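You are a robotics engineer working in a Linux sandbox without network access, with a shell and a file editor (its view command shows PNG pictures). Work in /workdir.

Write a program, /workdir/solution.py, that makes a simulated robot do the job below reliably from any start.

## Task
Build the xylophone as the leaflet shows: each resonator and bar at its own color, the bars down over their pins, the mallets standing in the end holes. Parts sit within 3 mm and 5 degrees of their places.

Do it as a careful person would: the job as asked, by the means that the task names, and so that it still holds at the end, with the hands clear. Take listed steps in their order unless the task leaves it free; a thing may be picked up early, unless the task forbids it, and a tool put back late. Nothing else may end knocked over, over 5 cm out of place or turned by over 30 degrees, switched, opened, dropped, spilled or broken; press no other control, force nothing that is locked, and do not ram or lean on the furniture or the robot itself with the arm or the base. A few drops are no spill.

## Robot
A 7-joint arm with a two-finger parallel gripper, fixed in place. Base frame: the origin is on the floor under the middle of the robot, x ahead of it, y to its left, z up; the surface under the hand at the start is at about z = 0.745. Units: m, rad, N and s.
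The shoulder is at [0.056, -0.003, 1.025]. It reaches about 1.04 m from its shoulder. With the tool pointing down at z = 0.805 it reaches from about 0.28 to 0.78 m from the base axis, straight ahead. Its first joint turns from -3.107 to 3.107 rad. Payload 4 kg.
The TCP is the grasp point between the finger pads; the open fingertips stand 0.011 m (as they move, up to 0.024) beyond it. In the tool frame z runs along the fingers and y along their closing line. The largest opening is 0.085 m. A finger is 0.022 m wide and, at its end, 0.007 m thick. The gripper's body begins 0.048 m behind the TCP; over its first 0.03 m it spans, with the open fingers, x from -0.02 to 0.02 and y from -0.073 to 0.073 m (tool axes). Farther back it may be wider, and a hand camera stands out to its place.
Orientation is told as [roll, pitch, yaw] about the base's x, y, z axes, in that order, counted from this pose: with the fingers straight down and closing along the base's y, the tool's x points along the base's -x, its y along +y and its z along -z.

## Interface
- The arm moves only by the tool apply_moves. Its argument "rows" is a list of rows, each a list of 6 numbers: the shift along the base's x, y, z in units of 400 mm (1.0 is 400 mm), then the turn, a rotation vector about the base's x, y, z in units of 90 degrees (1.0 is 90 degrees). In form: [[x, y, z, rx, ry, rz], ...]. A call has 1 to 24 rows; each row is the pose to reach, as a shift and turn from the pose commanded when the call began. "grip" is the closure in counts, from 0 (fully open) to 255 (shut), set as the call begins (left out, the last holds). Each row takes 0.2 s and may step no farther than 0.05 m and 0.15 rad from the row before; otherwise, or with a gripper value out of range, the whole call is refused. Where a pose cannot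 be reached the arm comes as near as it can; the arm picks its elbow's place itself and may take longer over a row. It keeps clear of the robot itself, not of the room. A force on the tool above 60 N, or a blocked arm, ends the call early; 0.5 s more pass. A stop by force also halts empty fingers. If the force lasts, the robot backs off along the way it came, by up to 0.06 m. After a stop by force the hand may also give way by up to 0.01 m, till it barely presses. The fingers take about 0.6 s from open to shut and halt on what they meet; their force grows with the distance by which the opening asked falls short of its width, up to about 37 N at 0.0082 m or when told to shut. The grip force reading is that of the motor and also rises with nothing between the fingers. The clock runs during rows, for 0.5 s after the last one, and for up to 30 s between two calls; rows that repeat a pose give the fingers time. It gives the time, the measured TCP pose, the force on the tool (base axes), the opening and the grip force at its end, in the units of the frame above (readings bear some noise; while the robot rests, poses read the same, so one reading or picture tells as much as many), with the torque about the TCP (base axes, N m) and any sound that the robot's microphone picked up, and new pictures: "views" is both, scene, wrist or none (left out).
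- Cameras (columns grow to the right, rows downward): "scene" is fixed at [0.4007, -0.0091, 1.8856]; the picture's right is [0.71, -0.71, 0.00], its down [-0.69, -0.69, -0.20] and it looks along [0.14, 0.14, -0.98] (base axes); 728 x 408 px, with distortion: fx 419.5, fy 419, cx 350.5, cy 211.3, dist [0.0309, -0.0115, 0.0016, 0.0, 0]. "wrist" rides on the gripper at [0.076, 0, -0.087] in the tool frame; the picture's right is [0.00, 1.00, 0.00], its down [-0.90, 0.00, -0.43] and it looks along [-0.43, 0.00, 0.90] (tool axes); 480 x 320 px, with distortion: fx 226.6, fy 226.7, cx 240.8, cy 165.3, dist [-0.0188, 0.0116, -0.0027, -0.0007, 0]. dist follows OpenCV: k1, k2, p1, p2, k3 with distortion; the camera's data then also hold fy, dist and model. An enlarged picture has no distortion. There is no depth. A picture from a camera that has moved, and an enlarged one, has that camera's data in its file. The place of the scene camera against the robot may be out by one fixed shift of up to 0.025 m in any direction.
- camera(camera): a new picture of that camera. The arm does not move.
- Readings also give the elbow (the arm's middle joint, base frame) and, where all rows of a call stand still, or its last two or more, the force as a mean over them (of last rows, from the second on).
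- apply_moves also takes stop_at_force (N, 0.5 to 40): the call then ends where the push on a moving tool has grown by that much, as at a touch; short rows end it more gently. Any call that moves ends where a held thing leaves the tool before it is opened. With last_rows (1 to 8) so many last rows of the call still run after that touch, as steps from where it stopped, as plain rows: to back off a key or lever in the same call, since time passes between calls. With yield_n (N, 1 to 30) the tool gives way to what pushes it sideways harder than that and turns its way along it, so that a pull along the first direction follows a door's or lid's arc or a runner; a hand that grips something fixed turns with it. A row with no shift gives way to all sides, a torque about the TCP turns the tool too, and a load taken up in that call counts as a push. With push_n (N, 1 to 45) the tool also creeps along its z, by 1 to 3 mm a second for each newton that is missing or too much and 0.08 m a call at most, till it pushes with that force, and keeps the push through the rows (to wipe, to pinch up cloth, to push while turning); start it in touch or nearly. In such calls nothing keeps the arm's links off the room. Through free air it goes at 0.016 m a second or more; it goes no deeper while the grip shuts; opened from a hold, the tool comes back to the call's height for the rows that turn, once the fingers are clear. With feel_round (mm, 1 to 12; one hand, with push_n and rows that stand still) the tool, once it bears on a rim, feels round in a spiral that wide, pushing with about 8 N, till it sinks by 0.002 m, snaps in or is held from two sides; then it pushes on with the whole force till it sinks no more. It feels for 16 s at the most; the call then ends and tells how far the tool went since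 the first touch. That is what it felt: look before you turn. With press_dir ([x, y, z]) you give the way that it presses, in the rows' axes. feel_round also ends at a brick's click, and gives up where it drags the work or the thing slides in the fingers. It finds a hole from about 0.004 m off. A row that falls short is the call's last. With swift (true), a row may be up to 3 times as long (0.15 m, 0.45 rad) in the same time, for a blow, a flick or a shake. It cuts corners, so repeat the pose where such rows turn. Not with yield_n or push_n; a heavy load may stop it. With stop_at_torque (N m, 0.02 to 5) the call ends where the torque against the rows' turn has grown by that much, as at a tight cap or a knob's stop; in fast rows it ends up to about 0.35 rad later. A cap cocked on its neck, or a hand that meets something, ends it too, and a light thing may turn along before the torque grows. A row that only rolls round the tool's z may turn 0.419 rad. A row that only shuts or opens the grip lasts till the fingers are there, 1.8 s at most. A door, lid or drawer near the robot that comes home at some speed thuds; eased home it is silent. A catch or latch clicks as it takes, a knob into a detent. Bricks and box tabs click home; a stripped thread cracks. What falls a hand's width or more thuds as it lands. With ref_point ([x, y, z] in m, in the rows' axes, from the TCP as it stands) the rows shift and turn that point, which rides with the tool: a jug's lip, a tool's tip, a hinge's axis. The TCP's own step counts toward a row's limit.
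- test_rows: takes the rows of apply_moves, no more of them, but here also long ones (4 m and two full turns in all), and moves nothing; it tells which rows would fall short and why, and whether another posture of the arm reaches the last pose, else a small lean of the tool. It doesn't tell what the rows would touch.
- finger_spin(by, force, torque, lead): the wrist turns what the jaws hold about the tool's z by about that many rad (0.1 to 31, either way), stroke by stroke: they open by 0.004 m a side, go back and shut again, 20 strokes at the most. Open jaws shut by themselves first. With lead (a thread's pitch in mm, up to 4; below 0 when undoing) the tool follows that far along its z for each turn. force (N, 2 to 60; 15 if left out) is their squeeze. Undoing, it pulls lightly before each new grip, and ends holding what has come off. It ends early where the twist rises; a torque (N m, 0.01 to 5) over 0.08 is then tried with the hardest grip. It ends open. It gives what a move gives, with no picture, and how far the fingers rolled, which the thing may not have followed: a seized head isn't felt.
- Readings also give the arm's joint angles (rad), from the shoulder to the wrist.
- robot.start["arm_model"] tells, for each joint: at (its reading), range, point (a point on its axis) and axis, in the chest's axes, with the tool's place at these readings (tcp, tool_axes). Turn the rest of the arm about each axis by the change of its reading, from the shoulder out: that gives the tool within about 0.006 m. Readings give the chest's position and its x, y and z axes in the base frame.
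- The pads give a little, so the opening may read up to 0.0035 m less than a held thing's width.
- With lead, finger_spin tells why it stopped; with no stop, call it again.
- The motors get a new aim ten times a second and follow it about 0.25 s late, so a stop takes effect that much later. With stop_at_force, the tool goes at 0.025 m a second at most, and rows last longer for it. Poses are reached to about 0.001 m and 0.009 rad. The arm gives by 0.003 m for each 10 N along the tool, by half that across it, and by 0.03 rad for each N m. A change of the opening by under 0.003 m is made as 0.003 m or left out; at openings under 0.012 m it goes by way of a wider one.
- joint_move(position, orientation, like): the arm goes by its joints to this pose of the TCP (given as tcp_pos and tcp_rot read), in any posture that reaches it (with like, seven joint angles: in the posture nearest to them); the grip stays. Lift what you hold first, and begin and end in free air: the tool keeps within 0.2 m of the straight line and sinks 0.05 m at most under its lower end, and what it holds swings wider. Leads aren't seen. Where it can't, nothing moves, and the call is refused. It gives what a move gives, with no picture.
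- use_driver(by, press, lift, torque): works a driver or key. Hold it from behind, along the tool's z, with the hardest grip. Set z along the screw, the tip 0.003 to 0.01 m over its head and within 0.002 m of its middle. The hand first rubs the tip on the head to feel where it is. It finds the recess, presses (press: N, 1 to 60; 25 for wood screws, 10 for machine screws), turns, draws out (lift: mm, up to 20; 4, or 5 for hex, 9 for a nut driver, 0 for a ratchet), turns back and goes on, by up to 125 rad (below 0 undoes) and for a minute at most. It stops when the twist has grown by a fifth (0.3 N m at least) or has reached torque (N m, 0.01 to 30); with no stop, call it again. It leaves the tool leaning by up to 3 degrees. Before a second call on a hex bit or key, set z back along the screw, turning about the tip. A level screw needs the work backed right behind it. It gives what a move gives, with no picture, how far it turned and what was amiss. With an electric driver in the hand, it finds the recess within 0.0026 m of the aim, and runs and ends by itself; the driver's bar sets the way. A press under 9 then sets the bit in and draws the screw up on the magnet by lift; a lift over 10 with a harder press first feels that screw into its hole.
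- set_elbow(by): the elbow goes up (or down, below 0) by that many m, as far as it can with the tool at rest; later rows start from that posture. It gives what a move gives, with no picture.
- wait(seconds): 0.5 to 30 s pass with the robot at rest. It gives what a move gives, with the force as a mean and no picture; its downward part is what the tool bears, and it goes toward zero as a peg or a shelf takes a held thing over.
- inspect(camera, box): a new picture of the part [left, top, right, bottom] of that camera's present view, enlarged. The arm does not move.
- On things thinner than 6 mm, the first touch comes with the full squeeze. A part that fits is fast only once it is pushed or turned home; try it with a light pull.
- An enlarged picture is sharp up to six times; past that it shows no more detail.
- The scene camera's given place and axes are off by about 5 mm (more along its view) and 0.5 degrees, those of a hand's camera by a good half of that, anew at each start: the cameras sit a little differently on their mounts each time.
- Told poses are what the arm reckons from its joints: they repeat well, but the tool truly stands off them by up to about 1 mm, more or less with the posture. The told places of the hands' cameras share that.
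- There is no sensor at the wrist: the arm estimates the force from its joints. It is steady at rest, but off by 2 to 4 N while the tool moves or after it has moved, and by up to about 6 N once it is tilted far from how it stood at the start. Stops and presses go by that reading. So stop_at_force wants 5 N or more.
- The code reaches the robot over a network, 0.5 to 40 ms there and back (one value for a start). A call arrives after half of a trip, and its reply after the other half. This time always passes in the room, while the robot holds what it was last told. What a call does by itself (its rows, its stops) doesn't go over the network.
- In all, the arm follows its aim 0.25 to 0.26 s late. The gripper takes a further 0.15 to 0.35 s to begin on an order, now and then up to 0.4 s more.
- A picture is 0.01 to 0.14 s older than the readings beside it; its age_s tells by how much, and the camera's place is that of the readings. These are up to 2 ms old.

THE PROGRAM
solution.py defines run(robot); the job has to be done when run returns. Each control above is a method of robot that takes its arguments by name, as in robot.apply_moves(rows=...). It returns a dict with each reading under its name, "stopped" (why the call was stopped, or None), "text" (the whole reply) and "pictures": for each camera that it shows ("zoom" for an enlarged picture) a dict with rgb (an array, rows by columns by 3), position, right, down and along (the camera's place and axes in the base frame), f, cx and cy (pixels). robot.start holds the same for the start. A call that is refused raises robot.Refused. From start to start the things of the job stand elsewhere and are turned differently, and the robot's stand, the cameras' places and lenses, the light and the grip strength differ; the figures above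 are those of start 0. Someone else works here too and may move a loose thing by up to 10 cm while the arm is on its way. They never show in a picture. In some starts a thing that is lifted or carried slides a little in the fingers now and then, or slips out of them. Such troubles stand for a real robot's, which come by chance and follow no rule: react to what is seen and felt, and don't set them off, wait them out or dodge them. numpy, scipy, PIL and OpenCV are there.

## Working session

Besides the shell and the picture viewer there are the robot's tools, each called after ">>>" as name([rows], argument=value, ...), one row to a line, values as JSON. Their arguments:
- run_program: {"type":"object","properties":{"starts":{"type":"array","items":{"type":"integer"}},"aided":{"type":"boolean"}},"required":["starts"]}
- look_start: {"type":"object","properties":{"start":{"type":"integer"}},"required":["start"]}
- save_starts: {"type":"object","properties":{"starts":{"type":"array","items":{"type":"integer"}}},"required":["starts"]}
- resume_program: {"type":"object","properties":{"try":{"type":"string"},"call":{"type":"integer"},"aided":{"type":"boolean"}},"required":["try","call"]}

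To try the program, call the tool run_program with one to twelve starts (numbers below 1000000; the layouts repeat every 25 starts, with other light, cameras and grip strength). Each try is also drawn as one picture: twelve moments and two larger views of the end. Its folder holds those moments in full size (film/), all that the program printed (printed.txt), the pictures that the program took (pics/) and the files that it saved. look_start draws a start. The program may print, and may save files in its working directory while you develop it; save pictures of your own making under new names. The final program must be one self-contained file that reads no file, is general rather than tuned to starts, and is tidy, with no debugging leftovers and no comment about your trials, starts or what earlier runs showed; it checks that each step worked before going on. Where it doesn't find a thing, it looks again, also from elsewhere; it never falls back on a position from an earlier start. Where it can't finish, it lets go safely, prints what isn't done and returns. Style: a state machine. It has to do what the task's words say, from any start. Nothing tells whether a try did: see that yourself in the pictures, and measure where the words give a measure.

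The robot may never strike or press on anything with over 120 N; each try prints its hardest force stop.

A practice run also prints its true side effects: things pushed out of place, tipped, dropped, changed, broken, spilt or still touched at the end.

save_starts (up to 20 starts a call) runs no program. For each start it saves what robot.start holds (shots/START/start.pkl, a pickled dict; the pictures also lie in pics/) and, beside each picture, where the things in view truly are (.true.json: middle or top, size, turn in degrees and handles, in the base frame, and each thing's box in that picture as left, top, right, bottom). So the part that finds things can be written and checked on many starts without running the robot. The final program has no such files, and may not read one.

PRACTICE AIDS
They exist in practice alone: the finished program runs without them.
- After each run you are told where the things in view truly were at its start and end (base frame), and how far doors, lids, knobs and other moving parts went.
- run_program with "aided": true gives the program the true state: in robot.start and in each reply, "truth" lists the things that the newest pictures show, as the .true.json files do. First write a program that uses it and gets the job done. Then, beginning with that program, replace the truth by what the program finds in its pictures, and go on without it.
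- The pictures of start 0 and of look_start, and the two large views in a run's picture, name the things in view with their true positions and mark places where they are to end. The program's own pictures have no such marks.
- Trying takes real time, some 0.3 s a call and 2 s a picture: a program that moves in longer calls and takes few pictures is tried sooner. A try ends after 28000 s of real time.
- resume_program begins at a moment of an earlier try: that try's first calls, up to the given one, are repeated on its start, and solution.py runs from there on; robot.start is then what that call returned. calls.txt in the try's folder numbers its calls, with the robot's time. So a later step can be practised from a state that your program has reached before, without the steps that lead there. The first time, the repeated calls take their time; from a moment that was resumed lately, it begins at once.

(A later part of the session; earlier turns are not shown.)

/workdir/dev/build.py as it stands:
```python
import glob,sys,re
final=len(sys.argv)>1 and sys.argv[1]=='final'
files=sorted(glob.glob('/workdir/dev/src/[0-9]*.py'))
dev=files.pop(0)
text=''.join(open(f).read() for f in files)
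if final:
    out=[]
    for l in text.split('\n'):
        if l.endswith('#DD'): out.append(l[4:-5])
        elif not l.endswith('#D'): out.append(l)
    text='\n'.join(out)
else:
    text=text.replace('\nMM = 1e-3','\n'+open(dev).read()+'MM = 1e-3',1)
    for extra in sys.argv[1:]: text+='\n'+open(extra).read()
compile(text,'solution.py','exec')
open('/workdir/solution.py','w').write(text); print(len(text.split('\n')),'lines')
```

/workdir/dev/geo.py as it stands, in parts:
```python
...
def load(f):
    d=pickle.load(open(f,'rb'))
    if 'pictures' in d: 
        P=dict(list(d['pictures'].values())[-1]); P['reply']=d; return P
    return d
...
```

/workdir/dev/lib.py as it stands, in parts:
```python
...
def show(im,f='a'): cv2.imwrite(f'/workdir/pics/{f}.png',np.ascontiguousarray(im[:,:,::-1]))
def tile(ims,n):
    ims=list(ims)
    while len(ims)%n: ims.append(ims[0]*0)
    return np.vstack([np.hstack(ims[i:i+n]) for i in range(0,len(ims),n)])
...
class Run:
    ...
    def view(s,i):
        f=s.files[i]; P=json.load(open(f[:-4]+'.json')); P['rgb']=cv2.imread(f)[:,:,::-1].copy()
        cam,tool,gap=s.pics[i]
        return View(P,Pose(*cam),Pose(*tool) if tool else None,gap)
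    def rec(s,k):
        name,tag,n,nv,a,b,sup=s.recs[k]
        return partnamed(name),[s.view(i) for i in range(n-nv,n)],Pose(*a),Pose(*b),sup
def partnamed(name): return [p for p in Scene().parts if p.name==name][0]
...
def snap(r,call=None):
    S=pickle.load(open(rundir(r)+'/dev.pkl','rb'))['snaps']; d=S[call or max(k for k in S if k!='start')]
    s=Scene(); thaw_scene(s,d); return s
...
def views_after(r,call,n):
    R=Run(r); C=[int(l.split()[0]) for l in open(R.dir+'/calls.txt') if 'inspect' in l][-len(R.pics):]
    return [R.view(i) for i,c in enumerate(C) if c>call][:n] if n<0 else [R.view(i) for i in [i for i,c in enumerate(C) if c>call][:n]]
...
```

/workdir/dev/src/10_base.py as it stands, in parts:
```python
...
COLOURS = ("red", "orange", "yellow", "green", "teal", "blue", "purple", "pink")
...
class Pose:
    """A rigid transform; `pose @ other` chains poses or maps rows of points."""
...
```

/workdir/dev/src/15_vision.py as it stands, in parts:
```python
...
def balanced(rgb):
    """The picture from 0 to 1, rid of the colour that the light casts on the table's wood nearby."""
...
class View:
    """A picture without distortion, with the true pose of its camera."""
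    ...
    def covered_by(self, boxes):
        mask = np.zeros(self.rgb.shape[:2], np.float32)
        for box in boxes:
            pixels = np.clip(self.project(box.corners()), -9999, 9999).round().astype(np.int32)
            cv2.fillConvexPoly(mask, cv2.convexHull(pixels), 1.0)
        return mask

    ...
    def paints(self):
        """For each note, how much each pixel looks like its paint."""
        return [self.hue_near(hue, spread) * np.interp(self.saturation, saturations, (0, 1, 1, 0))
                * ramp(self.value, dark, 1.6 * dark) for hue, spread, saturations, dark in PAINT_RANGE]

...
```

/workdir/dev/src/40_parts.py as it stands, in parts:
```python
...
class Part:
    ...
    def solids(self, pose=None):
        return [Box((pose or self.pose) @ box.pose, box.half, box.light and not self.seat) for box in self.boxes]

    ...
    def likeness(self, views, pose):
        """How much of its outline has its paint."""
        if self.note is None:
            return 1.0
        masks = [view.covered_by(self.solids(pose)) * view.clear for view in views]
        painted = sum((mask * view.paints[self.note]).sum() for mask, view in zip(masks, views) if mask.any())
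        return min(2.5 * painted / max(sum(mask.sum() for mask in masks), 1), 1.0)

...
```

```bash
cd /workdir/dev; grep -n "yellow reson" /workdir/runs/034_start135/log.txt | tail -14 | cut -c1-170; grep -A3 "CHECK yellow res" /workdir/runs/034_start135/log.txt; head -75 /workdir/runs/036_start135/log.txt | cut -c1-170; ls /workdir/runs/034_start135/film /workdir/runs/036_start135/film | tr '\n' ' '; python3 - <<'EOF'
import cv2,glob,numpy as np
a=sorted(glob.glob('/workdir/runs/034_start135/film/*.png')); b=sorted(glob.glob('/workdir/runs/036_start135/film/*.png'))
sc=lambda L:[f for f in L if cv2.imread(f).shape[1]>600]
A,B=sc(a),sc(b)
cv2.imwrite('/workdir/pics/a.png',np.vstack([np.hstack([cv2.imread(f)[:408,:728] for f in (A[k],B[k])]) for k in (8,11)]))
EOF
```

```text
68:367 #158 CHOOSE yellow resonator
69:367 #158 LOCATE yellow resonator
73:382 #162 PICK yellow resonator
75:388 #165 SET_DOWN yellow resonator
79:403 #172 LOCATE yellow resonator
83:413 #177 PICK yellow resonator
85:420 #180 SET_DOWN yellow resonator
89:436 #187 LOCATE yellow resonator
94:449 #193 PICK yellow resonator
96:455 #196 MOUNT yellow resonator
103:468 #203 CHECK yellow resonator
106:468 #204 CHOOSE yellow resonator
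107:468 #204 REVIEW yellow resonator
112:476 #210 CHOOSE yellow resonator
468 #203 CHECK yellow resonator
  frame 0.97 121 <-0.1 -0.1 0.1 y-0.0 t0.0>
  check 0.92 54 <0.8 0.4 0.0 y-0.0 t0.2>
468 #204 CHOOSE yellow resonator
800 #417 LOCATE blue bar
  aside 0.28 36 <-2.1 -0.6 0.5 y1.7 t3.1>
SETBACK blue bar the part is not where it was
823 #419 RECOVER blue bar
826 #422 REVIEW blue bar
  elbow -0.66 [0.3, 0.7, -0.4, 1.1, 0.2, 1.3, 1.4] [0.3, 0.3, 0.2]
  frame 0.86 82 <0.6 -0.2 -0.1 y0.0 t0.0>
  frame 0.99 189 <-0.9 -0.1 -0.2 y0.0 t0.0>
  doubt yellow bar 0.08 89 <-1.0 0.7 0.4 y-0.2 t0.3>
  doubt green bar 0.12 143 <-0.4 0.8 0.6 y-0.1 t0.9>
  doubt teal bar 0.14 164 <-0.4 0.6 3.8 y-0.2 t0.3>
834 #427 SEARCH blue bar
  search yellow bar 0.85 207 0.85 <511.5 94.4 758.1 y31.1 t8.9>
  search green bar 0.86 88 0.60 <621.9 242.7 760.1 y90.8 t6.9>
  search teal bar 0.91 164 0.91 <490.8 229.5 762.2 y90.2 t1.8>
  search blue bar 0.92 78 0.57 <713.6 179.2 761.5 y76.2 t2.6>
842 #433 CHOOSE blue bar
842 #433 LOCATE yellow bar
  aside 0.97 86 <-0.2 0.5 0.5 y-0.3 t3.0>
  plan 8.05 <-36.8 -0.0 -21.4 y-180.0 t30.0> <443.5 -100.4 825.0 y-120.1 t90.0> tool <482.2 68.6 826.6 y-151.9 t145.6> -149.96
  above 0.87 0.86 77 <0.5 -0.7 -0.4 y0.2 t1.1> <511.4 94.9 758.7 y31.2 t173.2>
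886 #438 PICK yellow bar
  gripped 26.00 20.60 [-0.1, 0.5, 0.3] [0.3, -0.8, 0.6]
892 #441 SET_DOWN yellow bar
  held 0.97 74 [0.1, -0.1, 0.8] [0.7, -0.2, 0.5]
  stop stopped in row 10: the force on the tool changed by as much as was asked; the commanded pose now lies on the row's line, as far along as the tool got [-0.4, 0.6, 0
  set down <-1.7 0.1 -0.3 y-0.0 t0.2> [-0.4, 0.6, 0.4]
906 #448 LOCATE yellow bar
  elbow 0.76 [0.5, 0.9, 0.3, 1.5, 0.5, 1.6, -2.4] [0.1, -0.1, 0.4]
  aside 1.00 71 <2.6 0.3 0.1 y-0.1 t0.4>
  plan 8.12 <13.2 0.0 26.7 y0.0 t150.0> seat tool <429.8 -123.6 863.5 y-119.5 t120.0> -119.52
  above 0.87 0.72 68 <1.7 0.8 -0.5 y-0.1 t0.1> <443.9 -100.3 825.1 y128.2 t90.0>
914 #453 PICK yellow bar
  gripped 26.00 20.50 [-0.0, 0.6, 0.3] [1.1, -1.6, 0.7]
920 #456 MOUNT yellow bar
  frame 0.97 100 <0.1 0.4 0.4 y0.0 t0.0>
  held 0.71 42 [-0.8, 0.2, 1.5] [0.3, -0.2, 0.0]
  frame 0.95 91 <0.0 0.2 -0.0 y-0.0 t0.0>
  held 0.67 43 [-0.0, 0.0, 0.1] [0.1, -0.0, 0.0]
    line [-0.1, 0.2, 0.0] [-4.0, -0.9, -3.5]
  lowered [-0.3, -0.0, 2.0] [-4.0, -0.9, -3.5] [0.6, 0.1, 1.5] 26.00
939 #464 CHECK yellow bar
  frame 0.96 87 <0.2 -0.0 0.2 y0.0 t0.0>
  check 0.93 54 <-0.1 0.0 -0.2 y0.1 t0.1>
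939 #465 CHOOSE yellow bar
939 #465 LOCATE green bar
  aside 1.00 85 <-3.4 -1.5 0.6 y-0.9 t7.1>
  plan 3.23 <0.0 0.0 24.4 y0.0 t180.0> seat tool <623.6 239.2 834.5 y90.1 t180.0> 90.10
  above 0.95 0.99 68 <0.7 0.1 1.3 y-0.2 t0.2> <623.5 240.0 761.4 y89.9 t0.2>
946 #469 PICK green bar
  gripped 26.00 20.10 [0.1, 0.3, -0.3] [1.8, 0.1, 1.0]
952 #472 MOUNT green bar
  frame 0.96 195 <0.2 0.1 0.0 y-0.1 t0.0>
  held 0.92 67 [0.1, 0.1, 0.4] [-0.0, -0.3, 0.2]
  frame 0.94 155 <0.2 0.3 0.1 y0.0 t0.0>
  held 0.94 67 [-0.0, 0.0, -0.1] [-0.0, 0.1, 0.0]
    line [-0.1, -0.0, -0.3] [-3.0, 0.1, 4.5]
    line [0.0, 0.1, -0.1] [2.2, 1.3, -3.6]
  lowered [-0.6, -0.3, 3.5] [2.2, 1.3, -3.6] [-1.1, 0.2, 3.1] 26.00
965 #480 CHECK green bar
  frame 0.97 112 <-0.1 -0.5 0.2 y0.1 t0.0>
  check 0.94 66 <-0.2 -0.2 -0.1 y0.3 t0.2>
965 #481 CHOOSE green bar
965 #481 REVIEW green bar
  frame 0.91 122 <0.3 -0.1 -0.3 y-0.1 t0.0>
  frame 0.98 228 <-1.0 -0.0 -0.4 y0.0 t0.0>
969 #485 CHOOSE green bar
969 #485 LOCATE teal bar
  aside 0.99 85 <-0.2 -0.6 -1.9 y-0.4 t0.5>
  plan 3.54 <0.0 0.0 24.4 y0.0 t180.0> seat tool <490.7 229.7 836.5 y89.8 t180.0> 89.81
  above 0.99 0.94 68 <-0.1 -0.8 -0.8 y0.1 t0.1> <491.4 229.5 761.3 y89.9 t0.1>
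975 #489 PICK teal bar
  gripped 26.00 21.20 [0.5, -0.1, 0.6] [0.5, 1.0, 0.7]
982 #492 MOUNT teal bar
  frame 0.92 165 <0.5 0.4 0.1 y0.0 t0.0>
/workdir/runs/034_start135/film: 00_0s.png 01_33s.png 02_101s.png 03_132s.png 04_193s.png 05_249s.png 06_361s.png 07_449s.png 08_616s.png 09_764s.png 10_993s.png 11_1092s.png  /workdir/runs/036_start135/film: 00_182s.png 01_224s.png 02_266s.png 03_317s.png 04_382s.png 05_450s.png 06_498s.png 07_588s.png 08_687s.png 09_823s.png 10_975s.png 11_1134s.png 
```

View /workdir/pics/a.png

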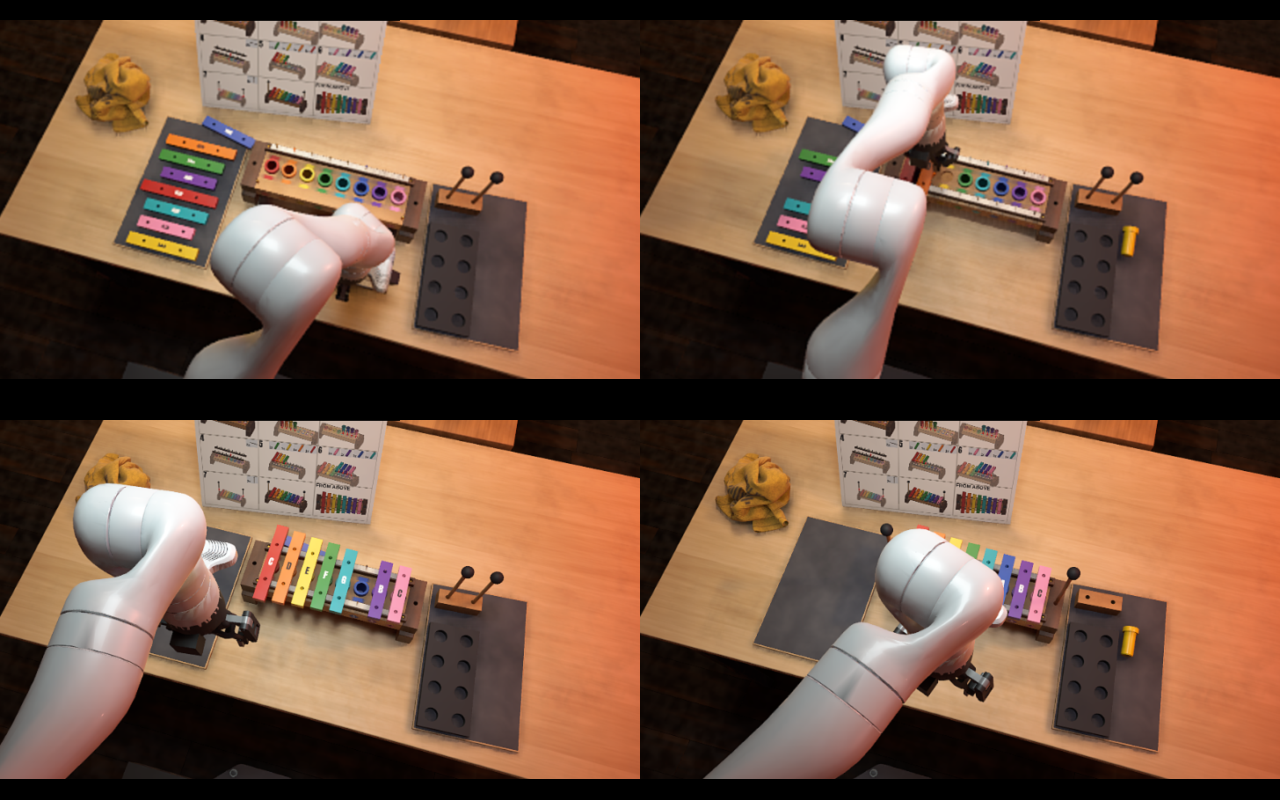

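```bash
cd /workdir/dev; python3 build.py; rm -rf src_037; cp -r src src_037
```

```text
2314 lines
```

>>> run_program(starts=[174,125,172,126,127,128])

```text
start 174: the program ran to its end; ended at 735 s after 379 calls; force stops 0; side effects: none; picture: runs/037_start174/film.png
truly, at the start (base frame, m): xylophone frame middle [0.603, 0.047, 0.793], turned -94.0 degrees; red resonator middle [0.487, -0.259, 0.795], turned -91.0 degrees; red xylophone bar middle [0.478, 0.401, 0.761], turned 2.0 degrees; orange resonator middle [0.43, -0.202, 0.791], turned -91.0 degrees; orange xylophone bar middle [0.604, 0.397, 0.761], turned 2.0 degrees; yellow resonator middle [0.545, -0.26, 0.787], turned -91.0 degrees; yellow xylophone bar middle [0.352, 0.389, 0.761], turned 2.0 degrees; green resonator middle [0.372, -0.2, 0.785], turned -91.0 degrees; green xylophone bar middle [0.562, 0.404, 0.761], turned 2.0 degrees; teal resonator middle [0.429, -0.258, 0.781], turned -91.0 degrees; teal xylophone bar middle [0.436, 0.392, 0.761], turned 2.0 degrees; blue resonator middle [0.546, -0.204, 0.778], turned -91.0 degrees; blue xylophone bar middle [0.646, 0.407, 0.761], turned 2.0 degrees; purple resonator middle [0.384, -0.367, 0.776], turned -91.0 degrees; purple xylophone bar middle [0.52, 0.394, 0.761], turned 2.0 degrees; pink resonator middle [0.488, -0.203, 0.774], turned -91.0 degrees
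truly, at the end (base frame, m): xylophone frame middle [0.603, 0.047, 0.793], turned -94.0 degrees; red resonator middle [0.614, 0.187, 0.801], turned -36.0 degrees; red xylophone bar middle [0.478, 0.401, 0.761], turned 2.0 degrees; orange resonator middle [0.611, 0.147, 0.805], turned -6.0 degrees; orange xylophone bar middle [0.604, 0.397, 0.761], turned 2.0 degrees; yellow resonator middle [0.608, 0.107, 0.809], turned 10.0 degrees; yellow xylophone bar middle [0.352, 0.389, 0.761], turned 2.0 degrees; green resonator middle [0.604, 0.067, 0.811], turned -6.0 degrees; green xylophone bar middle [0.562, 0.404, 0.761], turned 2.0 degrees; teal resonator middle [0.602, 0.027, 0.815], turned -6.0 degrees; teal xylophone bar middle [0.436, 0.392, 0.761], turned 2.0 degrees; blue resonator middle [0.599, -0.012, 0.818], turned -81.0 degrees; blue xylophone bar middle [0.646, 0.407, 0.761], turned 2.0 degrees; purple resonator middle [0.384, -0.367, 0.776], turned -91.0 degrees; purple xylophone bar middle [0.52, 0.394, 0.761], turned 2.0 degrees; pink resonator middle [0.593, -0.092, 0.821], turned -66.0 degrees
Not mounted: purple resonator, pin rail, pin rail, red bar, orange bar, yellow bar, green bar, teal bar, blue bar, purple bar, pink bar, mallet, mallet

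start 125: the program ran to its end; ended at 811 s after 447 calls; force stops 0; side effects: none; picture: runs/037_start125/film.png
truly, at the start (base frame, m): xylophone frame middle [0.61, 0.06, 0.793], turned -83.0 degrees; red resonator middle [0.536, -0.263, 0.795], turned -90.0 degrees; red xylophone bar middle [0.537, 0.398, 0.761], turned -1.0 degrees; orange resonator middle [0.478, -0.207, 0.791], turned -90.0 degrees; orange xylophone bar middle [0.663, 0.389, 0.761], turned -1.0 degrees; yellow resonator middle [0.594, -0.263, 0.787], turned -90.0 degrees; yellow xylophone bar middle [0.411, 0.392, 0.761], turned -1.0 degrees; green resonator middle [0.42, -0.207, 0.785], turned -90.0 degrees; green xylophone bar middle [0.621, 0.397, 0.761], turned -1.0 degrees; teal resonator middle [0.478, -0.263, 0.781], turned -90.0 degrees; teal xylophone bar middle [0.495, 0.391, 0.761], turned -1.0 degrees; blue resonator middle [0.594, -0.207, 0.778], turned -90.0 degrees; blue xylophone bar middle [0.733, 0.448, 0.759], turned -172.0 degrees; purple resonator middle [0.42, -0.263, 0.776], turned -90.0 degrees; purple xylophone bar middle [0.579, 0.39, 0.761], turned -1.0 degrees; pink resonator middle [0.536, -0.207, 0.774], turned -90.0 degrees
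truly, at the end (base frame, m): xylophone frame middle [0.61, 0.06, 0.793], turned -83.0 degrees; red xylophone bar middle [0.593, 0.199, 0.853], turned -83.0 degrees; orange xylophone bar middle [0.598, 0.159, 0.853], turned -83.0 degrees; yellow resonator middle [0.603, 0.119, 0.809], turned 22.0 degrees; yellow xylophone bar middle [0.602, 0.119, 0.853], turned -83.0 degrees; green resonator middle [0.607, 0.079, 0.811], turned 6.0 degrees; green xylophone bar middle [0.607, 0.08, 0.853], turned -83.0 degrees; teal resonator middle [0.612, 0.039, 0.815], turned -113.0 degrees; teal xylophone bar middle [0.612, 0.04, 0.853], turned -83.0 degrees; blue resonator middle [0.617, 0.0, 0.818], turned -69.0 degrees; blue xylophone bar middle [0.618, 0.0, 0.853], turned -83.0 degrees; purple resonator middle [0.622, -0.039, 0.82], turned -113.0 degrees; purple xylophone bar middle [0.622, -0.039, 0.853], turned -83.0 degrees; pink resonator middle [0.627, -0.079, 0.821], turned -113.0 degrees; pink xylophone bar middle [0.626, -0.08, 0.853], turned -83.0 degrees; pin rail middle [0.568, 0.055, 0.848], turned 97.0 degrees
The xylophone is built.

start 172: the program ran to its end; ended at 668 s after 382 calls; force stops 0; side effects: none; picture: runs/037_start172/film.png
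truly, at the start (base frame, m): xylophone frame middle [0.629, -0.095, 0.793], turned -93.0 degrees; red resonator middle [0.536, -0.413, 0.795], turned -90.0 degrees; red xylophone bar middle [0.524, 0.25, 0.761], turned 1.0 degrees; orange resonator middle [0.478, -0.357, 0.791], turned -90.0 degrees; orange xylophone bar middle [0.651, 0.244, 0.761], turned 1.0 degrees; yellow resonator middle [0.594, -0.413, 0.787], turned -90.0 degrees; yellow xylophone bar middle [0.396, 0.177, 0.761], turned -178.0 degrees; green resonator middle [0.42, -0.357, 0.785], turned -90.0 degrees; green xylophone bar middle [0.608, 0.251, 0.761], turned 1.0 degrees; teal resonator middle [0.478, -0.413, 0.781], turned -90.0 degrees; teal xylophone bar middle [0.483, 0.241, 0.761], turned 1.0 degrees; blue resonator middle [0.594, -0.357, 0.778], turned -90.0 degrees; blue xylophone bar middle [0.692, 0.253, 0.761], turned 1.0 degrees; purple resonator middle [0.42, -0.413, 0.776], turned -90.0 degrees; purple xylophone bar middle [0.567, 0.242, 0.761], turned 1.0 degrees; pink resonator middle [0.536, -0.357, 0.774], turned -90.0 degrees
truly, at the end (base frame, m): xylophone frame middle [0.629, -0.095, 0.793], turned -93.0 degrees; red resonator middle [0.638, 0.045, 0.801], turned -33.0 degrees; red xylophone bar middle [0.639, 0.045, 0.853], turned -93.0 degrees; orange resonator middle [0.635, 0.006, 0.805], turned 12.0 degrees; orange xylophone bar middle [0.635, 0.004, 0.853], turned -93.0 degrees; yellow resonator middle [0.633, -0.035, 0.809], turned 12.0 degrees; yellow xylophone bar middle [0.633, -0.035, 0.853], turned -93.0 degrees; green resonator middle [0.63, -0.075, 0.811], turned -108.0 degrees; green xylophone bar middle [0.631, -0.075, 0.853], turned -93.0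 degrees; teal resonator middle [0.629, -0.115, 0.815], turned -108.0 degrees; teal xylophone bar middle [0.629, -0.115, 0.853], turned -93.0 degrees; blue resonator middle [0.626, -0.155, 0.818], turned 161.0 degrees; blue xylophone bar middle [0.627, -0.155, 0.853], turned -93.0 degrees; purple resonator middle [0.624, -0.195, 0.82], turned -108.0 degrees; purple xylophone bar middle [0.623, -0.195, 0.853], turned -93.0 degrees; pink resonator middle [0.621, -0.235, 0.821], turned -124.0 degrees
The xylophone is built.

start 126: the program ran to its end; ended at 655 s after 383 calls; force stops 0; side effects: none; picture: runs/037_start126/film.png
truly, at the start (base frame, m): xylophone frame middle [0.604, 0.008, 0.793], turned -87.0 degrees; red resonator middle [0.486, -0.313, 0.795], turned -90.0 degrees; red xylophone bar middle [0.475, 0.353, 0.761], turned -3.0 degrees; orange resonator middle [0.424, -0.202, 0.781], turned -92.0 degrees; orange xylophone bar middle [0.6, 0.339, 0.761], turned -3.0 degrees; yellow resonator middle [0.544, -0.313, 0.787], turned -90.0 degrees; yellow xylophone bar middle [0.349, 0.35, 0.761], turned -3.0 degrees; green resonator middle [0.37, -0.257, 0.785], turned -90.0 degrees; green xylophone bar middle [0.559, 0.349, 0.761], turned -3.0 degrees; teal resonator middle [0.428, -0.313, 0.781], turned -90.0 degrees; teal xylophone bar middle [0.432, 0.346, 0.761], turned -3.0 degrees; blue resonator middle [0.544, -0.257, 0.778], turned -90.0 degrees; blue xylophone bar middle [0.643, 0.345, 0.761], turned -3.0 degrees; purple resonator middle [0.37, -0.313, 0.776], turned -90.0 degrees; purple xylophone bar middle [0.516, 0.343, 0.761], turned -3.0 degrees; pink resonator middle [0.477, -0.202, 0.764], turned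 -173.0 degrees
truly, at the end (base frame, m): xylophone frame middle [0.604, 0.008, 0.793], turned -87.0 degrees; red resonator middle [0.595, 0.148, 0.801], turned -42.0 degrees; red xylophone bar middle [0.596, 0.148, 0.853], turned -87.0 degrees; orange resonator middle [0.598, 0.108, 0.805], turned 1.0 degrees; orange xylophone bar middle [0.598, 0.107, 0.853], turned -87.0 degrees; yellow resonator middle [0.6, 0.068, 0.809], turned 18.0 degrees; yellow xylophone bar middle [0.601, 0.068, 0.853], turned -87.0 degrees; green resonator middle [0.603, 0.028, 0.811], turned -102.0 degrees; green xylophone bar middle [0.603, 0.028, 0.853], turned -87.0 degrees; teal resonator middle [0.605, -0.011, 0.815], turned -101.0 degrees; teal xylophone bar middle [0.605, -0.012, 0.853], turned -87.0 degrees; blue resonator middle [0.607, -0.052, 0.818], turned 168.0 degrees; blue xylophone bar middle [0.607, -0.051, 0.853], turned -86.0 degrees; purple resonator middle [0.61, -0.092, 0.82], turned -101.0 degrees; purple xylophone bar middle [0.61, -0.092, 0.853], turned -87.0 degrees; pink resonator middle [0.612, -0.132, 0.821], turned 160.0 degrees
The xylophone is built.

start 127: the program ran to its end; ended at 677 s after 392 calls; force stops 0; side effects: none; picture: runs/037_start127/film.png
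truly, at the start (base frame, m): xylophone frame middle [0.601, 0.0, 0.793], turned -86.0 degrees; red resonator middle [0.536, -0.313, 0.795], turned -90.0 degrees; red xylophone bar middle [0.538, 0.347, 0.761], turned -3.0 degrees; orange resonator middle [0.478, -0.257, 0.791], turned -90.0 degrees; orange xylophone bar middle [0.664, 0.332, 0.761], turned -3.0 degrees; yellow resonator middle [0.594, -0.313, 0.787], turned -90.0 degrees; yellow xylophone bar middle [0.412, 0.346, 0.761], turned -3.0 degrees; green resonator middle [0.42, -0.257, 0.785], turned -90.0 degrees; green xylophone bar middle [0.622, 0.343, 0.761], turned -3.0 degrees; teal resonator middle [0.478, -0.313, 0.781], turned -90.0 degrees; teal xylophone bar middle [0.496, 0.341, 0.761], turned -3.0 degrees; blue resonator middle [0.594, -0.257, 0.778], turned -90.0 degrees; blue xylophone bar middle [0.737, 0.248, 0.757], turned 171.0 degrees; purple resonator middle [0.42, -0.313, 0.776], turned -90.0 degrees; purple xylophone bar middle [0.58, 0.337, 0.761], turned -3.0 degrees; pink resonator middle [0.536, -0.257, 0.774], turned -90.0 degrees
truly, at the end (base frame, m): xylophone frame middle [0.601, 0.0, 0.793], turned -86.0 degrees; red xylophone bar middle [0.592, 0.139, 0.853], turned -86.0 degrees; orange xylophone bar middle [0.594, 0.1, 0.853], turned -86.0 degrees; yellow resonator middle [0.597, 0.06, 0.809], turned 19.0 degrees; yellow xylophone bar middle [0.597, 0.059, 0.853], turned -86.0 degrees; green resonator middle [0.6, 0.02, 0.811], turned -116.0 degrees; green xylophone bar middle [0.6, 0.02, 0.853], turned -86.0 degrees; teal resonator middle [0.604, -0.02, 0.815], turned -116.0 degrees; teal xylophone bar middle [0.603, -0.02, 0.853], turned -86.0 degrees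; blue resonator middle [0.605, -0.061, 0.818], turned 169.0 degrees; blue xylophone bar middle [0.607, -0.061, 0.853], turned -86.0 degrees; purple resonator middle [0.608, -0.101, 0.82], turned -101.0 degrees; purple xylophone bar middle [0.609, -0.1, 0.853], turned -86.0 degrees; pink resonator middle [0.611, -0.14, 0.821], turned -116.0 degrees; pink xylophone bar middle [0.611, -0.14, 0.853], turned -86.0 degrees; pin rail middle [0.644, 0.003, 0.848], turned -86.0 degrees
The xylophone is built.

start 128: the program ran to its end; ended at 680 s after 388 calls; force stops 0; side effects: none; picture: runs/037_start128/film.png
truly, at the start (base frame, m): xylophone frame middle [0.575, 0.0, 0.793], turned -90.0 degrees; red resonator middle [0.486, -0.313, 0.795], turned -90.0 degrees; red xylophone bar middle [0.489, 0.331, 0.761], turned 1.0 degrees; orange resonator middle [0.465, -0.199, 0.781], turned -37.0 degrees; orange xylophone bar middle [0.615, 0.326, 0.761], turned 1.0 degrees; yellow resonator middle [0.586, -0.317, 0.787], turned -95.0 degrees; yellow xylophone bar middle [0.339, 0.247, 0.76], turned -14.0 degrees; green resonator middle [0.37, -0.257, 0.785], turned -90.0 degrees; green xylophone bar middle [0.573, 0.333, 0.761], turned 1.0 degrees; teal resonator middle [0.428, -0.313, 0.781], turned -90.0 degrees; teal xylophone bar middle [0.447, 0.323, 0.761], turned 1.0 degrees; blue resonator middle [0.544, -0.257, 0.778], turned -90.0 degrees; blue xylophone bar middle [0.677, 0.267, 0.761], turned 3.0 degrees; purple resonator middle [0.37, -0.313, 0.776], turned -90.0 degrees; purple xylophone bar middle [0.531, 0.324, 0.761], turned 1.0 degrees; pink resonator middle [0.486, -0.257, 0.774], turned -90.0 degrees
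truly, at the end (base frame, m): xylophone frame middle [0.575, 0.0, 0.793], turned -90.0 degrees; red xylophone bar middle [0.576, 0.139, 0.853], turned -91.0 degrees; orange xylophone bar middle [0.575, 0.099, 0.853], turned -91.0 degrees; yellow resonator middle [0.576, 0.06, 0.809], turned 130.0 degrees; yellow xylophone bar middle [0.575, 0.06, 0.853], turned -90.0 degrees; green resonator middle [0.576, 0.02, 0.811], turned 15.0 degrees; green xylophone bar middle [0.575, 0.019, 0.853], turned -91.0 degrees; teal resonator middle [0.575, -0.02, 0.815], turned -104.0 degrees; teal xylophone bar middle [0.575, -0.02, 0.853], turned -91.0 degrees; blue resonator middle [0.575, -0.061, 0.818], turned 164.0 degrees; blue xylophone bar middle [0.575, -0.061, 0.853], turned -90.0 degrees; purple resonator middle [0.575, -0.101, 0.82], turned -120.0 degrees; purple xylophone bar middle [0.575, -0.1, 0.853], turned -91.0 degrees; pink resonator middle [0.575, -0.141, 0.821], turned -150.0 degrees; pink xylophone bar middle [0.575, -0.14, 0.853], turned -90.0 degrees; pin rail middle [0.533, 0.0, 0.848], turned -90.0 degrees
The xylophone is built.
```

```bash
cd /workdir/dev; python3 q.py 037; grep -A8 "LOCATE purple res" /workdir/runs/037_start174/log.txt | head -50 | cut -c1-170; grep "search" /workdir/runs/037_start174/log.txt | head -22 | cut -c1-120
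```

```text
== 037_start125 The xylophone is built.
   #125 CHEC teal reso | check 0.85 54 <2.1 0.2 2.2 y0.0 t0.0>
   #171 CHEC pink reso | check 0.89 54 <1.7 0.7 2.2 y-0.0 t0.0>
   #183 MOUN pin rail | stop force [-0.2, -0.9, 0.4] [-0.2, -0.0, 5.6] 
   #303 DRAG blue bar | stop force [2.6, 2.9, 0.5] [1.1, 0.3, 5.9] 
     search blue bar 0.87 199 0.87 <733.7 445.2 760.3 y89.3 t61.0>
   #315 DRAG blue bar | stop force [0.6, 2.8, 1.5] [0.6, 0.5, 9.1] 
     search blue bar 0.99 165 0.99 <737.6 435.0 758.8 y89.3 t84.3>
   606s #332 SET_ blue bar
   #332 SET_ blue bar | held 0.59 53 [-2.9, 1.4, 3.1] [-0.0, 4.7, 0.8]
   639s #348 SET_ blue bar
   low: aside 0.68 (#141) above 0.57 (#354) frame 0.78 (#413) held 0.59 (#332) check 0.84 (#156) m#422 0.0 (3mm) m#439 2.7 (8mm)
== 037_start126 The xylophone is built.
   #367 MOUN mall | held 0.97 74 [-2.8, 0.1, 3.9] [0.2, 0.8, -0.0]
   low: aside 0.7 (#136) above 0.57 (#309) frame 0.78 (#367) held 0.78 (#331) check 0.87 (#135) m#359 1.3 (4mm) m#375 1.3 (5mm)
== 037_start127 The xylophone is built.
   506s #293 SET_ blue bar
   low: aside 0.68 (#101) above 0.71 (#146) frame 0.81 (#375) held 0.68 (#375) check 0.86 (#145) m#367 1.9 (6mm) m#384 0.3 (3mm)
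== 037_start128 The xylophone is built.
   #51 CHEC red reso | check 0.89 54 <1.7 0.2 2.3 y0.0 t0.2>
   #137 CHEC blue reso | check 0.89 54 <2.0 0.0 2.0 y-0.0 t0.1>
   low: aside 0.68 (#138) above 0.69 (#154) frame 0.76 (#357) held 0.79 (#93) check 0.85 (#85) m#364 2.3 (7mm) m#380 1.3 (4mm)
== 037_start172 The xylophone is built.
   low: aside 0.67 (#131) above 0.57 (#290) frame 0.69 (#349) held 0.78 (#56) check 0.78 (#146) m#358 1.8 (7mm) m#374 3.4 (11mm)
== 037_start174 pin rail, red bar, orange bar, yellow bar, green bar, teal bar, blue bar, purple bar, pink bar, mallet, mallet
     search pin rail 0.61 364 0.49 <639.3 -418.4 748.6 y0.1 t97.4>
     search purple resonator 0.90 130 0.35 <385.7 -367.7 796.2 y-94.4 t0.7>
   61s #35 SURV None
     search purple resonator 0.87 138 0.39 <385.8 -367.3 796.4 y-94.4 t0.3>
   #157 LOCA purp reso | SETBACK purple resonator the part is not where it was
     search purple resonator 0.91 184 0.63 <385.3 -367.5 796.0 y-0.0 t0.5>
   #174 LOCA purp reso | SETBACK purple resonator the part is not where it was
   365s #184 SURV purp reso
     search purple resonator 0.90 188 0.35 <385.7 -367.4 797.1 y-94.4 t1.0>
   395s #206 SURV purp reso
     search purple resonator 0.82 132 0.21 <385.4 -367.5 796.2 y-94.4 t1.0>
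   474s #243 SURV purp reso
     search purple resonator 0.89 130 0.37 <385.8 -367.4 796.6 y-94.4 t0.3>
   #263 LOCA purp reso | SETBACK purple resonator the part is not where it was
     search purple resonator 0.92 184 0.41 <385.3 -367.7 796.3 y-0.0 t0.5>
   533s #279 SURV purp reso
   ... 8 more
   low: aside 0.15 (#302) above 0.72 (#123) frame 0.93 (#242) held 0.71 (#64) check 0.87 (#156)
327 #157 LOCATE purple resonator
  aside 0.89 66 <-0.9 -0.3 0.9 y-0.0 t0.4>
SETBACK purple resonator the part is not where it was
331 #160 RECOVER purple resonator
334 #163 REVIEW purple resonator
  frame 0.99 200 <-0.1 -0.1 -0.0 y0.0 t0.0>
  frame 0.97 198 <0.2 0.3 0.0 y0.0 t0.0>
339 #167 SEARCH purple resonator
  elbow 0.52 [-0.6, 0.3, 0.5, 1.5, -0.1, 1.4, -0.6] [-0.1, -0.2, 0.1]
--
349 #174 LOCATE purple resonator
  aside 0.89 66 <-0.2 0.1 1.4 y0.0 t0.5>
SETBACK purple resonator the part is not where it was
357 #177 RECOVER purple resonator
360 #180 REVIEW purple resonator
  frame 0.99 200 <-0.1 -0.1 0.1 y-0.0 t0.0>
  frame 0.97 198 <0.2 -0.1 -0.0 y0.0 t0.0>
365 #184 SEARCH purple resonator
365 #184 SURVEY purple resonator
--
501 #263 LOCATE purple resonator
  aside 0.87 66 <-0.8 -0.1 0.9 y-0.0 t0.4>
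SETBACK purple resonator the part is not where it was
516 #266 RECOVER purple resonator
519 #269 REVIEW purple resonator
  frame 0.99 200 <-0.6 0.4 -0.0 y-0.0 t0.0>
  frame 0.98 200 <0.4 0.0 0.0 y-0.0 t0.0>
524 #273 SEARCH purple resonator
  search purple resonator 0.92 184 0.41 <385.3 -367.7 796.3 y-0.0 t0.5>
--
569 #302 LOCATE purple resonator
  elbow 0.62 [-0.4, 0.4, 0.3, 1.1, -0.0, 1.5, -0.9] [0.1, -0.0, 0.0]
  aside 0.15 60 <0.0 0.1 0.0 y-0.0 t0.1>
SETBACK purple resonator the part is not where it was
592 #305 RECOVER purple resonator
594 #308 REVIEW purple resonator
  frame 0.99 200 <-0.3 -0.1 0.0 y-0.0 t0.0>
  frame 0.97 200 <0.4 0.1 -0.1 y-0.0 t0.0>
600 #312 SEARCH purple resonator
  search red bar 0.97 139 0.97 <478.4 401.2 762.7 y-88.2 t6.6>
  search orange bar 0.86 231 0.86 <605.0 397.4 762.8 y-88.1 t1.1>
  search yellow bar 0.87 216 0.87 <353.6 389.2 761.6 y-88.4 t1.5>
  search green bar 0.84 233 0.84 <562.6 404.1 761.9 y-88.1 t3.8>
  search teal bar 0.97 152 0.97 <436.0 392.0 761.9 y-88.1 t13.8>
  search blue bar 0.90 184 0.90 <646.8 406.8 762.4 y-88.1 t3.3>
  search purple bar 0.98 215 0.98 <521.0 394.7 761.9 y-88.2 t1.0>
  search pink bar 0.90 178 0.90 <394.0 398.6 760.3 y-87.9 t4.3>
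  search pin rail 0.83 447 0.83 <506.5 -320.0 770.8 y-1.1 t0.6>
  search pin rail 0.61 364 0.49 <639.3 -418.4 748.6 y0.1 t97.4>
  search mallet 0.74 194 0.74 <628.3 -205.6 934.6 y-94.4 t1.8>
  search mallet 0.70 142 0.70 <627.2 -262.5 934.3 y-94.5 t2.9>
  search red resonator 0.76 226 0.76 <488.4 -260.3 836.9 y-94.4 t1.2>
  search orange resonator 0.60 176 0.60 <431.9 -202.4 824.9 y-94.4 t0.3>
  search yellow resonator 0.71 272 0.53 <546.6 -260.7 819.3 y-94.4 t0.7>
  search green resonator 0.79 194 0.79 <373.8 -201.9 813.0 y-94.4 t1.0>
  search teal resonator 0.80 139 0.80 <430.9 -258.6 808.8 y-94.4 t0.1>
  search blue resonator 0.86 288 0.86 <547.8 -205.1 802.3 y-94.4 t1.2>
  search purple resonator 0.90 130 0.35 <385.7 -367.7 796.2 y-94.4 t0.7>
  search pink resonator 0.74 281 0.74 <489.6 -203.4 793.5 y-94.4 t0.9>
  search purple resonator 0.87 138 0.39 <385.8 -367.3 796.4 y-94.4 t0.3>
  search purple resonator 0.91 184 0.63 <385.3 -367.5 796.0 y-0.0 t0.5>
```

```bash
cd /workdir/dev; Q=1 python3 - <<'EOF'
from lib import *
R=Run('037_start174')
k=[i for i,r in enumerate(R.recs) if r[0]=='purple resonator'][0]
part,V,a,b,sup=R.rec(k); n=R.recs[k][2]
ims=[]
for v in (V[0],R.view(n),R.view(n+1)):
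    m=(v.covered_by(part.solids(b))*v.clear)>0
    print(np.percentile(v.hue[m],[10,50,90]),np.percentile(v.saturation[m],[10,50,90]),np.percentile(v.value[m],[10,50,90]),part.likeness([v],b), np.median(v.rgb[m],axis=0))
    ims+= [v.rgb,np.uint8(np.clip(balanced(v.rgb),0,1)*255),np.uint8(np.dstack([v.paints[6]]*3)*255)]
show(tile(ims,3))
EOF
```

```text
[ 19.74 334.2  342.41] [0.65 0.72 0.96] [0.02 0.22 0.35] 0.021275016203088987 [62. 18. 28.]
[ 19.09 333.77 344.73] [0.62 0.7  0.95] [0.03 0.22 0.33] 0.0026385410270765852 [64. 19. 30.]
[ 19.48 333.74 344.57] [0.62 0.7  0.96] [0.03 0.22 0.33] 0.002925714522257166 [64.  19.5 30. ]
```

View /workdir/pics/a.png

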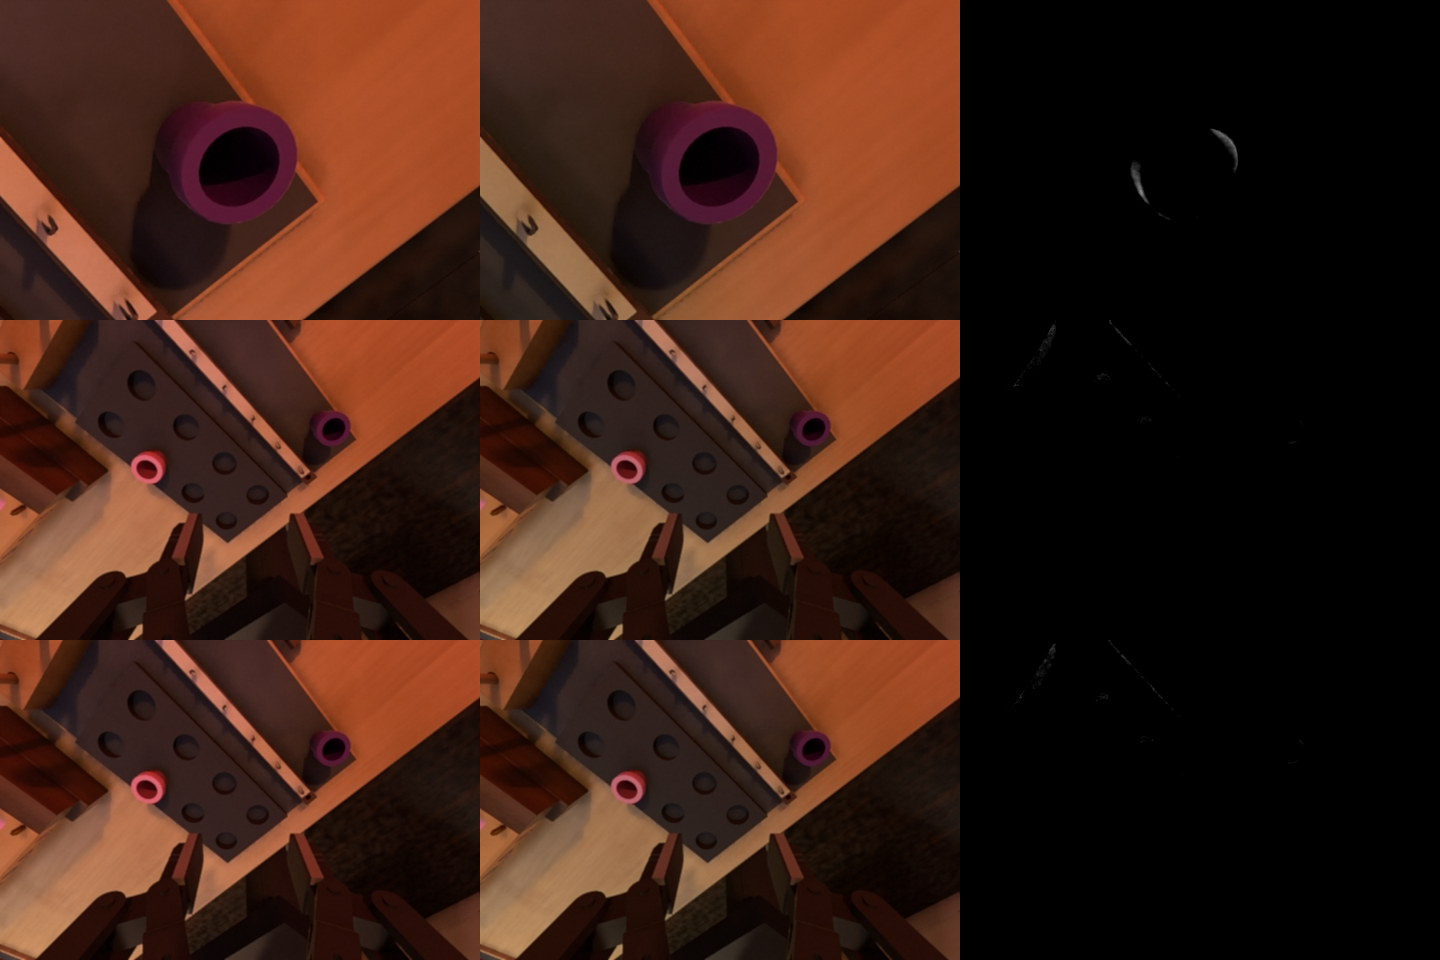

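```bash
cd /workdir/dev; cat wb.py; ls *.py; ls /workdir/shots | wc -l; df -h /workdir | tail -1
```

```text
from lib import *
def cases():
    for r in ['031_start100','031_start102','031_start103','031_start106','031_start107','031_start112','028_start101','028_start104','028_start108']:
        R=Run(r); S=pickle.load(open(R.dir+'/dev.pkl','rb'))['snaps']; k=min(k for k in S if k!='start' and S[k]['state']=='LOCATE')
        s=snap(r,k); yield r[-3:],[R.view(i) for i in range(7,16)],s
    for n in SETS:
        V,F,T=survey(n); s=Scene(); s.frame=F; 
        f=f'/workdir/dev/scene{n}.pkl'
        if not os.path.exists(f):
            s.take_in(V); pickle.dump([frozen(p.pose) for p in s.parts],open(f,'wb'))
        for p,q in zip(s.parts,pickle.load(open(f,'rb'))): p.pose=thawed(q); p.lost=q is None
        yield str(n),V,s
base.py
build.py
cal0.py
col.py
cover.py
dims.py
ed.py
geo.py
glyph.py
held.py
lib.py
loose.py
p.py
q.py
s.py
sv.py
t1.py
t2.py
t3.py
t4.py
t5.py
t6.py
t7.py
ts.py
tt.py
v.py
wb.py
x.py
25
/dev/vda        252G  3.5G   78G   5% /
```

```bash
cd /workdir/dev; cat > colset.py <<'EOF'
from lib import *
D=[]
for d in sorted(glob.glob('/workdir/runs/0[23]*')):
    r=os.path.basename(d)
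    if int(r[:3]) in (29,30,34,35,36) or int(r[:3])<28 or not os.path.exists(d+'/dev.pkl'): continue
    R=Run(r); S=pickle.load(open(R.dir+'/dev.pkl','rb'))['snaps']
    ks=sorted(k for k in S if k!='start'); ksv=[k for k in ks if S[k]['state']=='SURVEY']; kl=min(k for k in ks if S[k]['state']=='LOCATE')
    V=views_after(r,ksv[0],9) if ksv else [R.view(i) for i in range(7,16)]
    s=snap(r,kl); parts=[p for p in s.parts if p.note is not None and p.pose]
    D.append((r,'survey',[v.rgb for v in V],[(p.name,p.note,[np.packbits((v.covered_by(p.solids())*v.clear)>0) for v in V]) for p in parts]))
    seen=set()
    for k,rec in enumerate(R.recs):
        if rec[1]=='rest' and rec[3]==1 and rec[0] not in seen and rec[6]>.6 and partnamed(rec[0]).note is not None:
            seen.add(rec[0]); p,W,a,b,sup=R.rec(k)
            D.append((r,'aside',[W[0].rgb],[(p.name,p.note,[np.packbits((W[0].covered_by(p.solids(b))*W[0].clear)>0)])]))
pickle.dump(D,open('/tmp/colset.pkl','wb')); print(len(D))
EOF
Q=1 python3 colset.py
cat > coleval.py <<'EOF'
from lib import *
import lib
D=pickle.load(open('/tmp/colset.pkl','rb'))
def evaluate(bal,n=8,ranges=None,quiet=False):
    lib.balanced=bal
    if ranges: lib.PAINT_RANGE=ranges
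    out=[]
    for r,kind,rgbs,parts in D:
        P=[np.array(View(dict(rgb=x,f=1,cx=0,cy=0),Pose()).paints).reshape(8,-1) for x in rgbs]
        for name,note,masks in parts:
            M=[np.flatnonzero(np.unpackbits(m)) for m in masks]
            L=2.5*sum(p[:,m].sum(1) for p,m in zip(P,M))/max(sum(len(m) for m in M),1)
            o=L.copy(); o[note]=-1
            out.append((kind,r[-3:],name,L[note],COLOURS[o.argmax()],o.max()))
    for kind in('survey','aside'):
        O=[o for o in out if o[0]==kind]
        print(kind,len(O),'own<1:',sum(o[3]<1 for o in O),'own<.6:',sum(o[3]<.6 for o in O),'own<.2:',sum(o[3]<.2 for o in O),'other>.5:',sum(o[5]>.5 for o in O),'margin<.3',sum(min(o[3],1)-min(o[5],1)<.3 for o in O))
        if not quiet: print('   '+'; '.join('%s %s %.2f %s %.2f'%(o[1],o[2][:-4],*o[3:]) for o in sorted(O,key=lambda o:min(o[3],1)-min(o[5],1))[:n]))
    return out
EOF
Q=1 python3 - <<'EOF'
from coleval import *
t=time.time(); evaluate(balanced,14); print(time.time()-t)
EOF
```

```text
487
survey 540 own<1: 4 own<.6: 1 own<.2: 0 other>.5: 19 margin<.3 3
   147 pink reson 1.15 red 0.88; 174 yellow reson 0.74 orange 0.54; 174 pink reson 1.21 red 0.77; 174 purple reson 0.40 pink 0.07; 106 pink reson 1.35 red 0.66; 120 pink reson 1.46 red 0.65; 101 pink reson 1.12 red 0.65; 147 yellow reson 0.84 orange 0.48; 155 pink reson 1.24 red 0.58; 139 pink reson 1.07 red 0.58; 141 pink reson 1.19 red 0.57; 144 pink reson 1.20 red 0.56; 136 pink reson 1.41 red 0.56; 132 pink reson 1.26 red 0.55
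aside 453 own<1: 75 own<.6: 33 own<.2: 4 other>.5: 71 margin<.3 67
   174 yellow reson 0.00 orange 1.45; 147 yellow reson 0.00 orange 1.53; 109 yellow reson 0.22 orange 1.19; 172 yellow reson 0.24 orange 1.09; 120 yellow reson 0.25 orange 1.15; 102 yellow reson 0.27 orange 1.15; 141 yellow reson 0.28 orange 1.19; 134 yellow reson 0.32 orange 1.12; 139 yellow reson 0.33 orange 1.17; 155 yellow reson 0.34 orange 1.16; 149 yellow reson 0.29 orange 0.95; 118 yellow reson 0.35 orange 1.22; 125 yellow reson 0.36 orange 1.09; 148 yellow reson 0.37 orange 1.03
10.49492597579956
```

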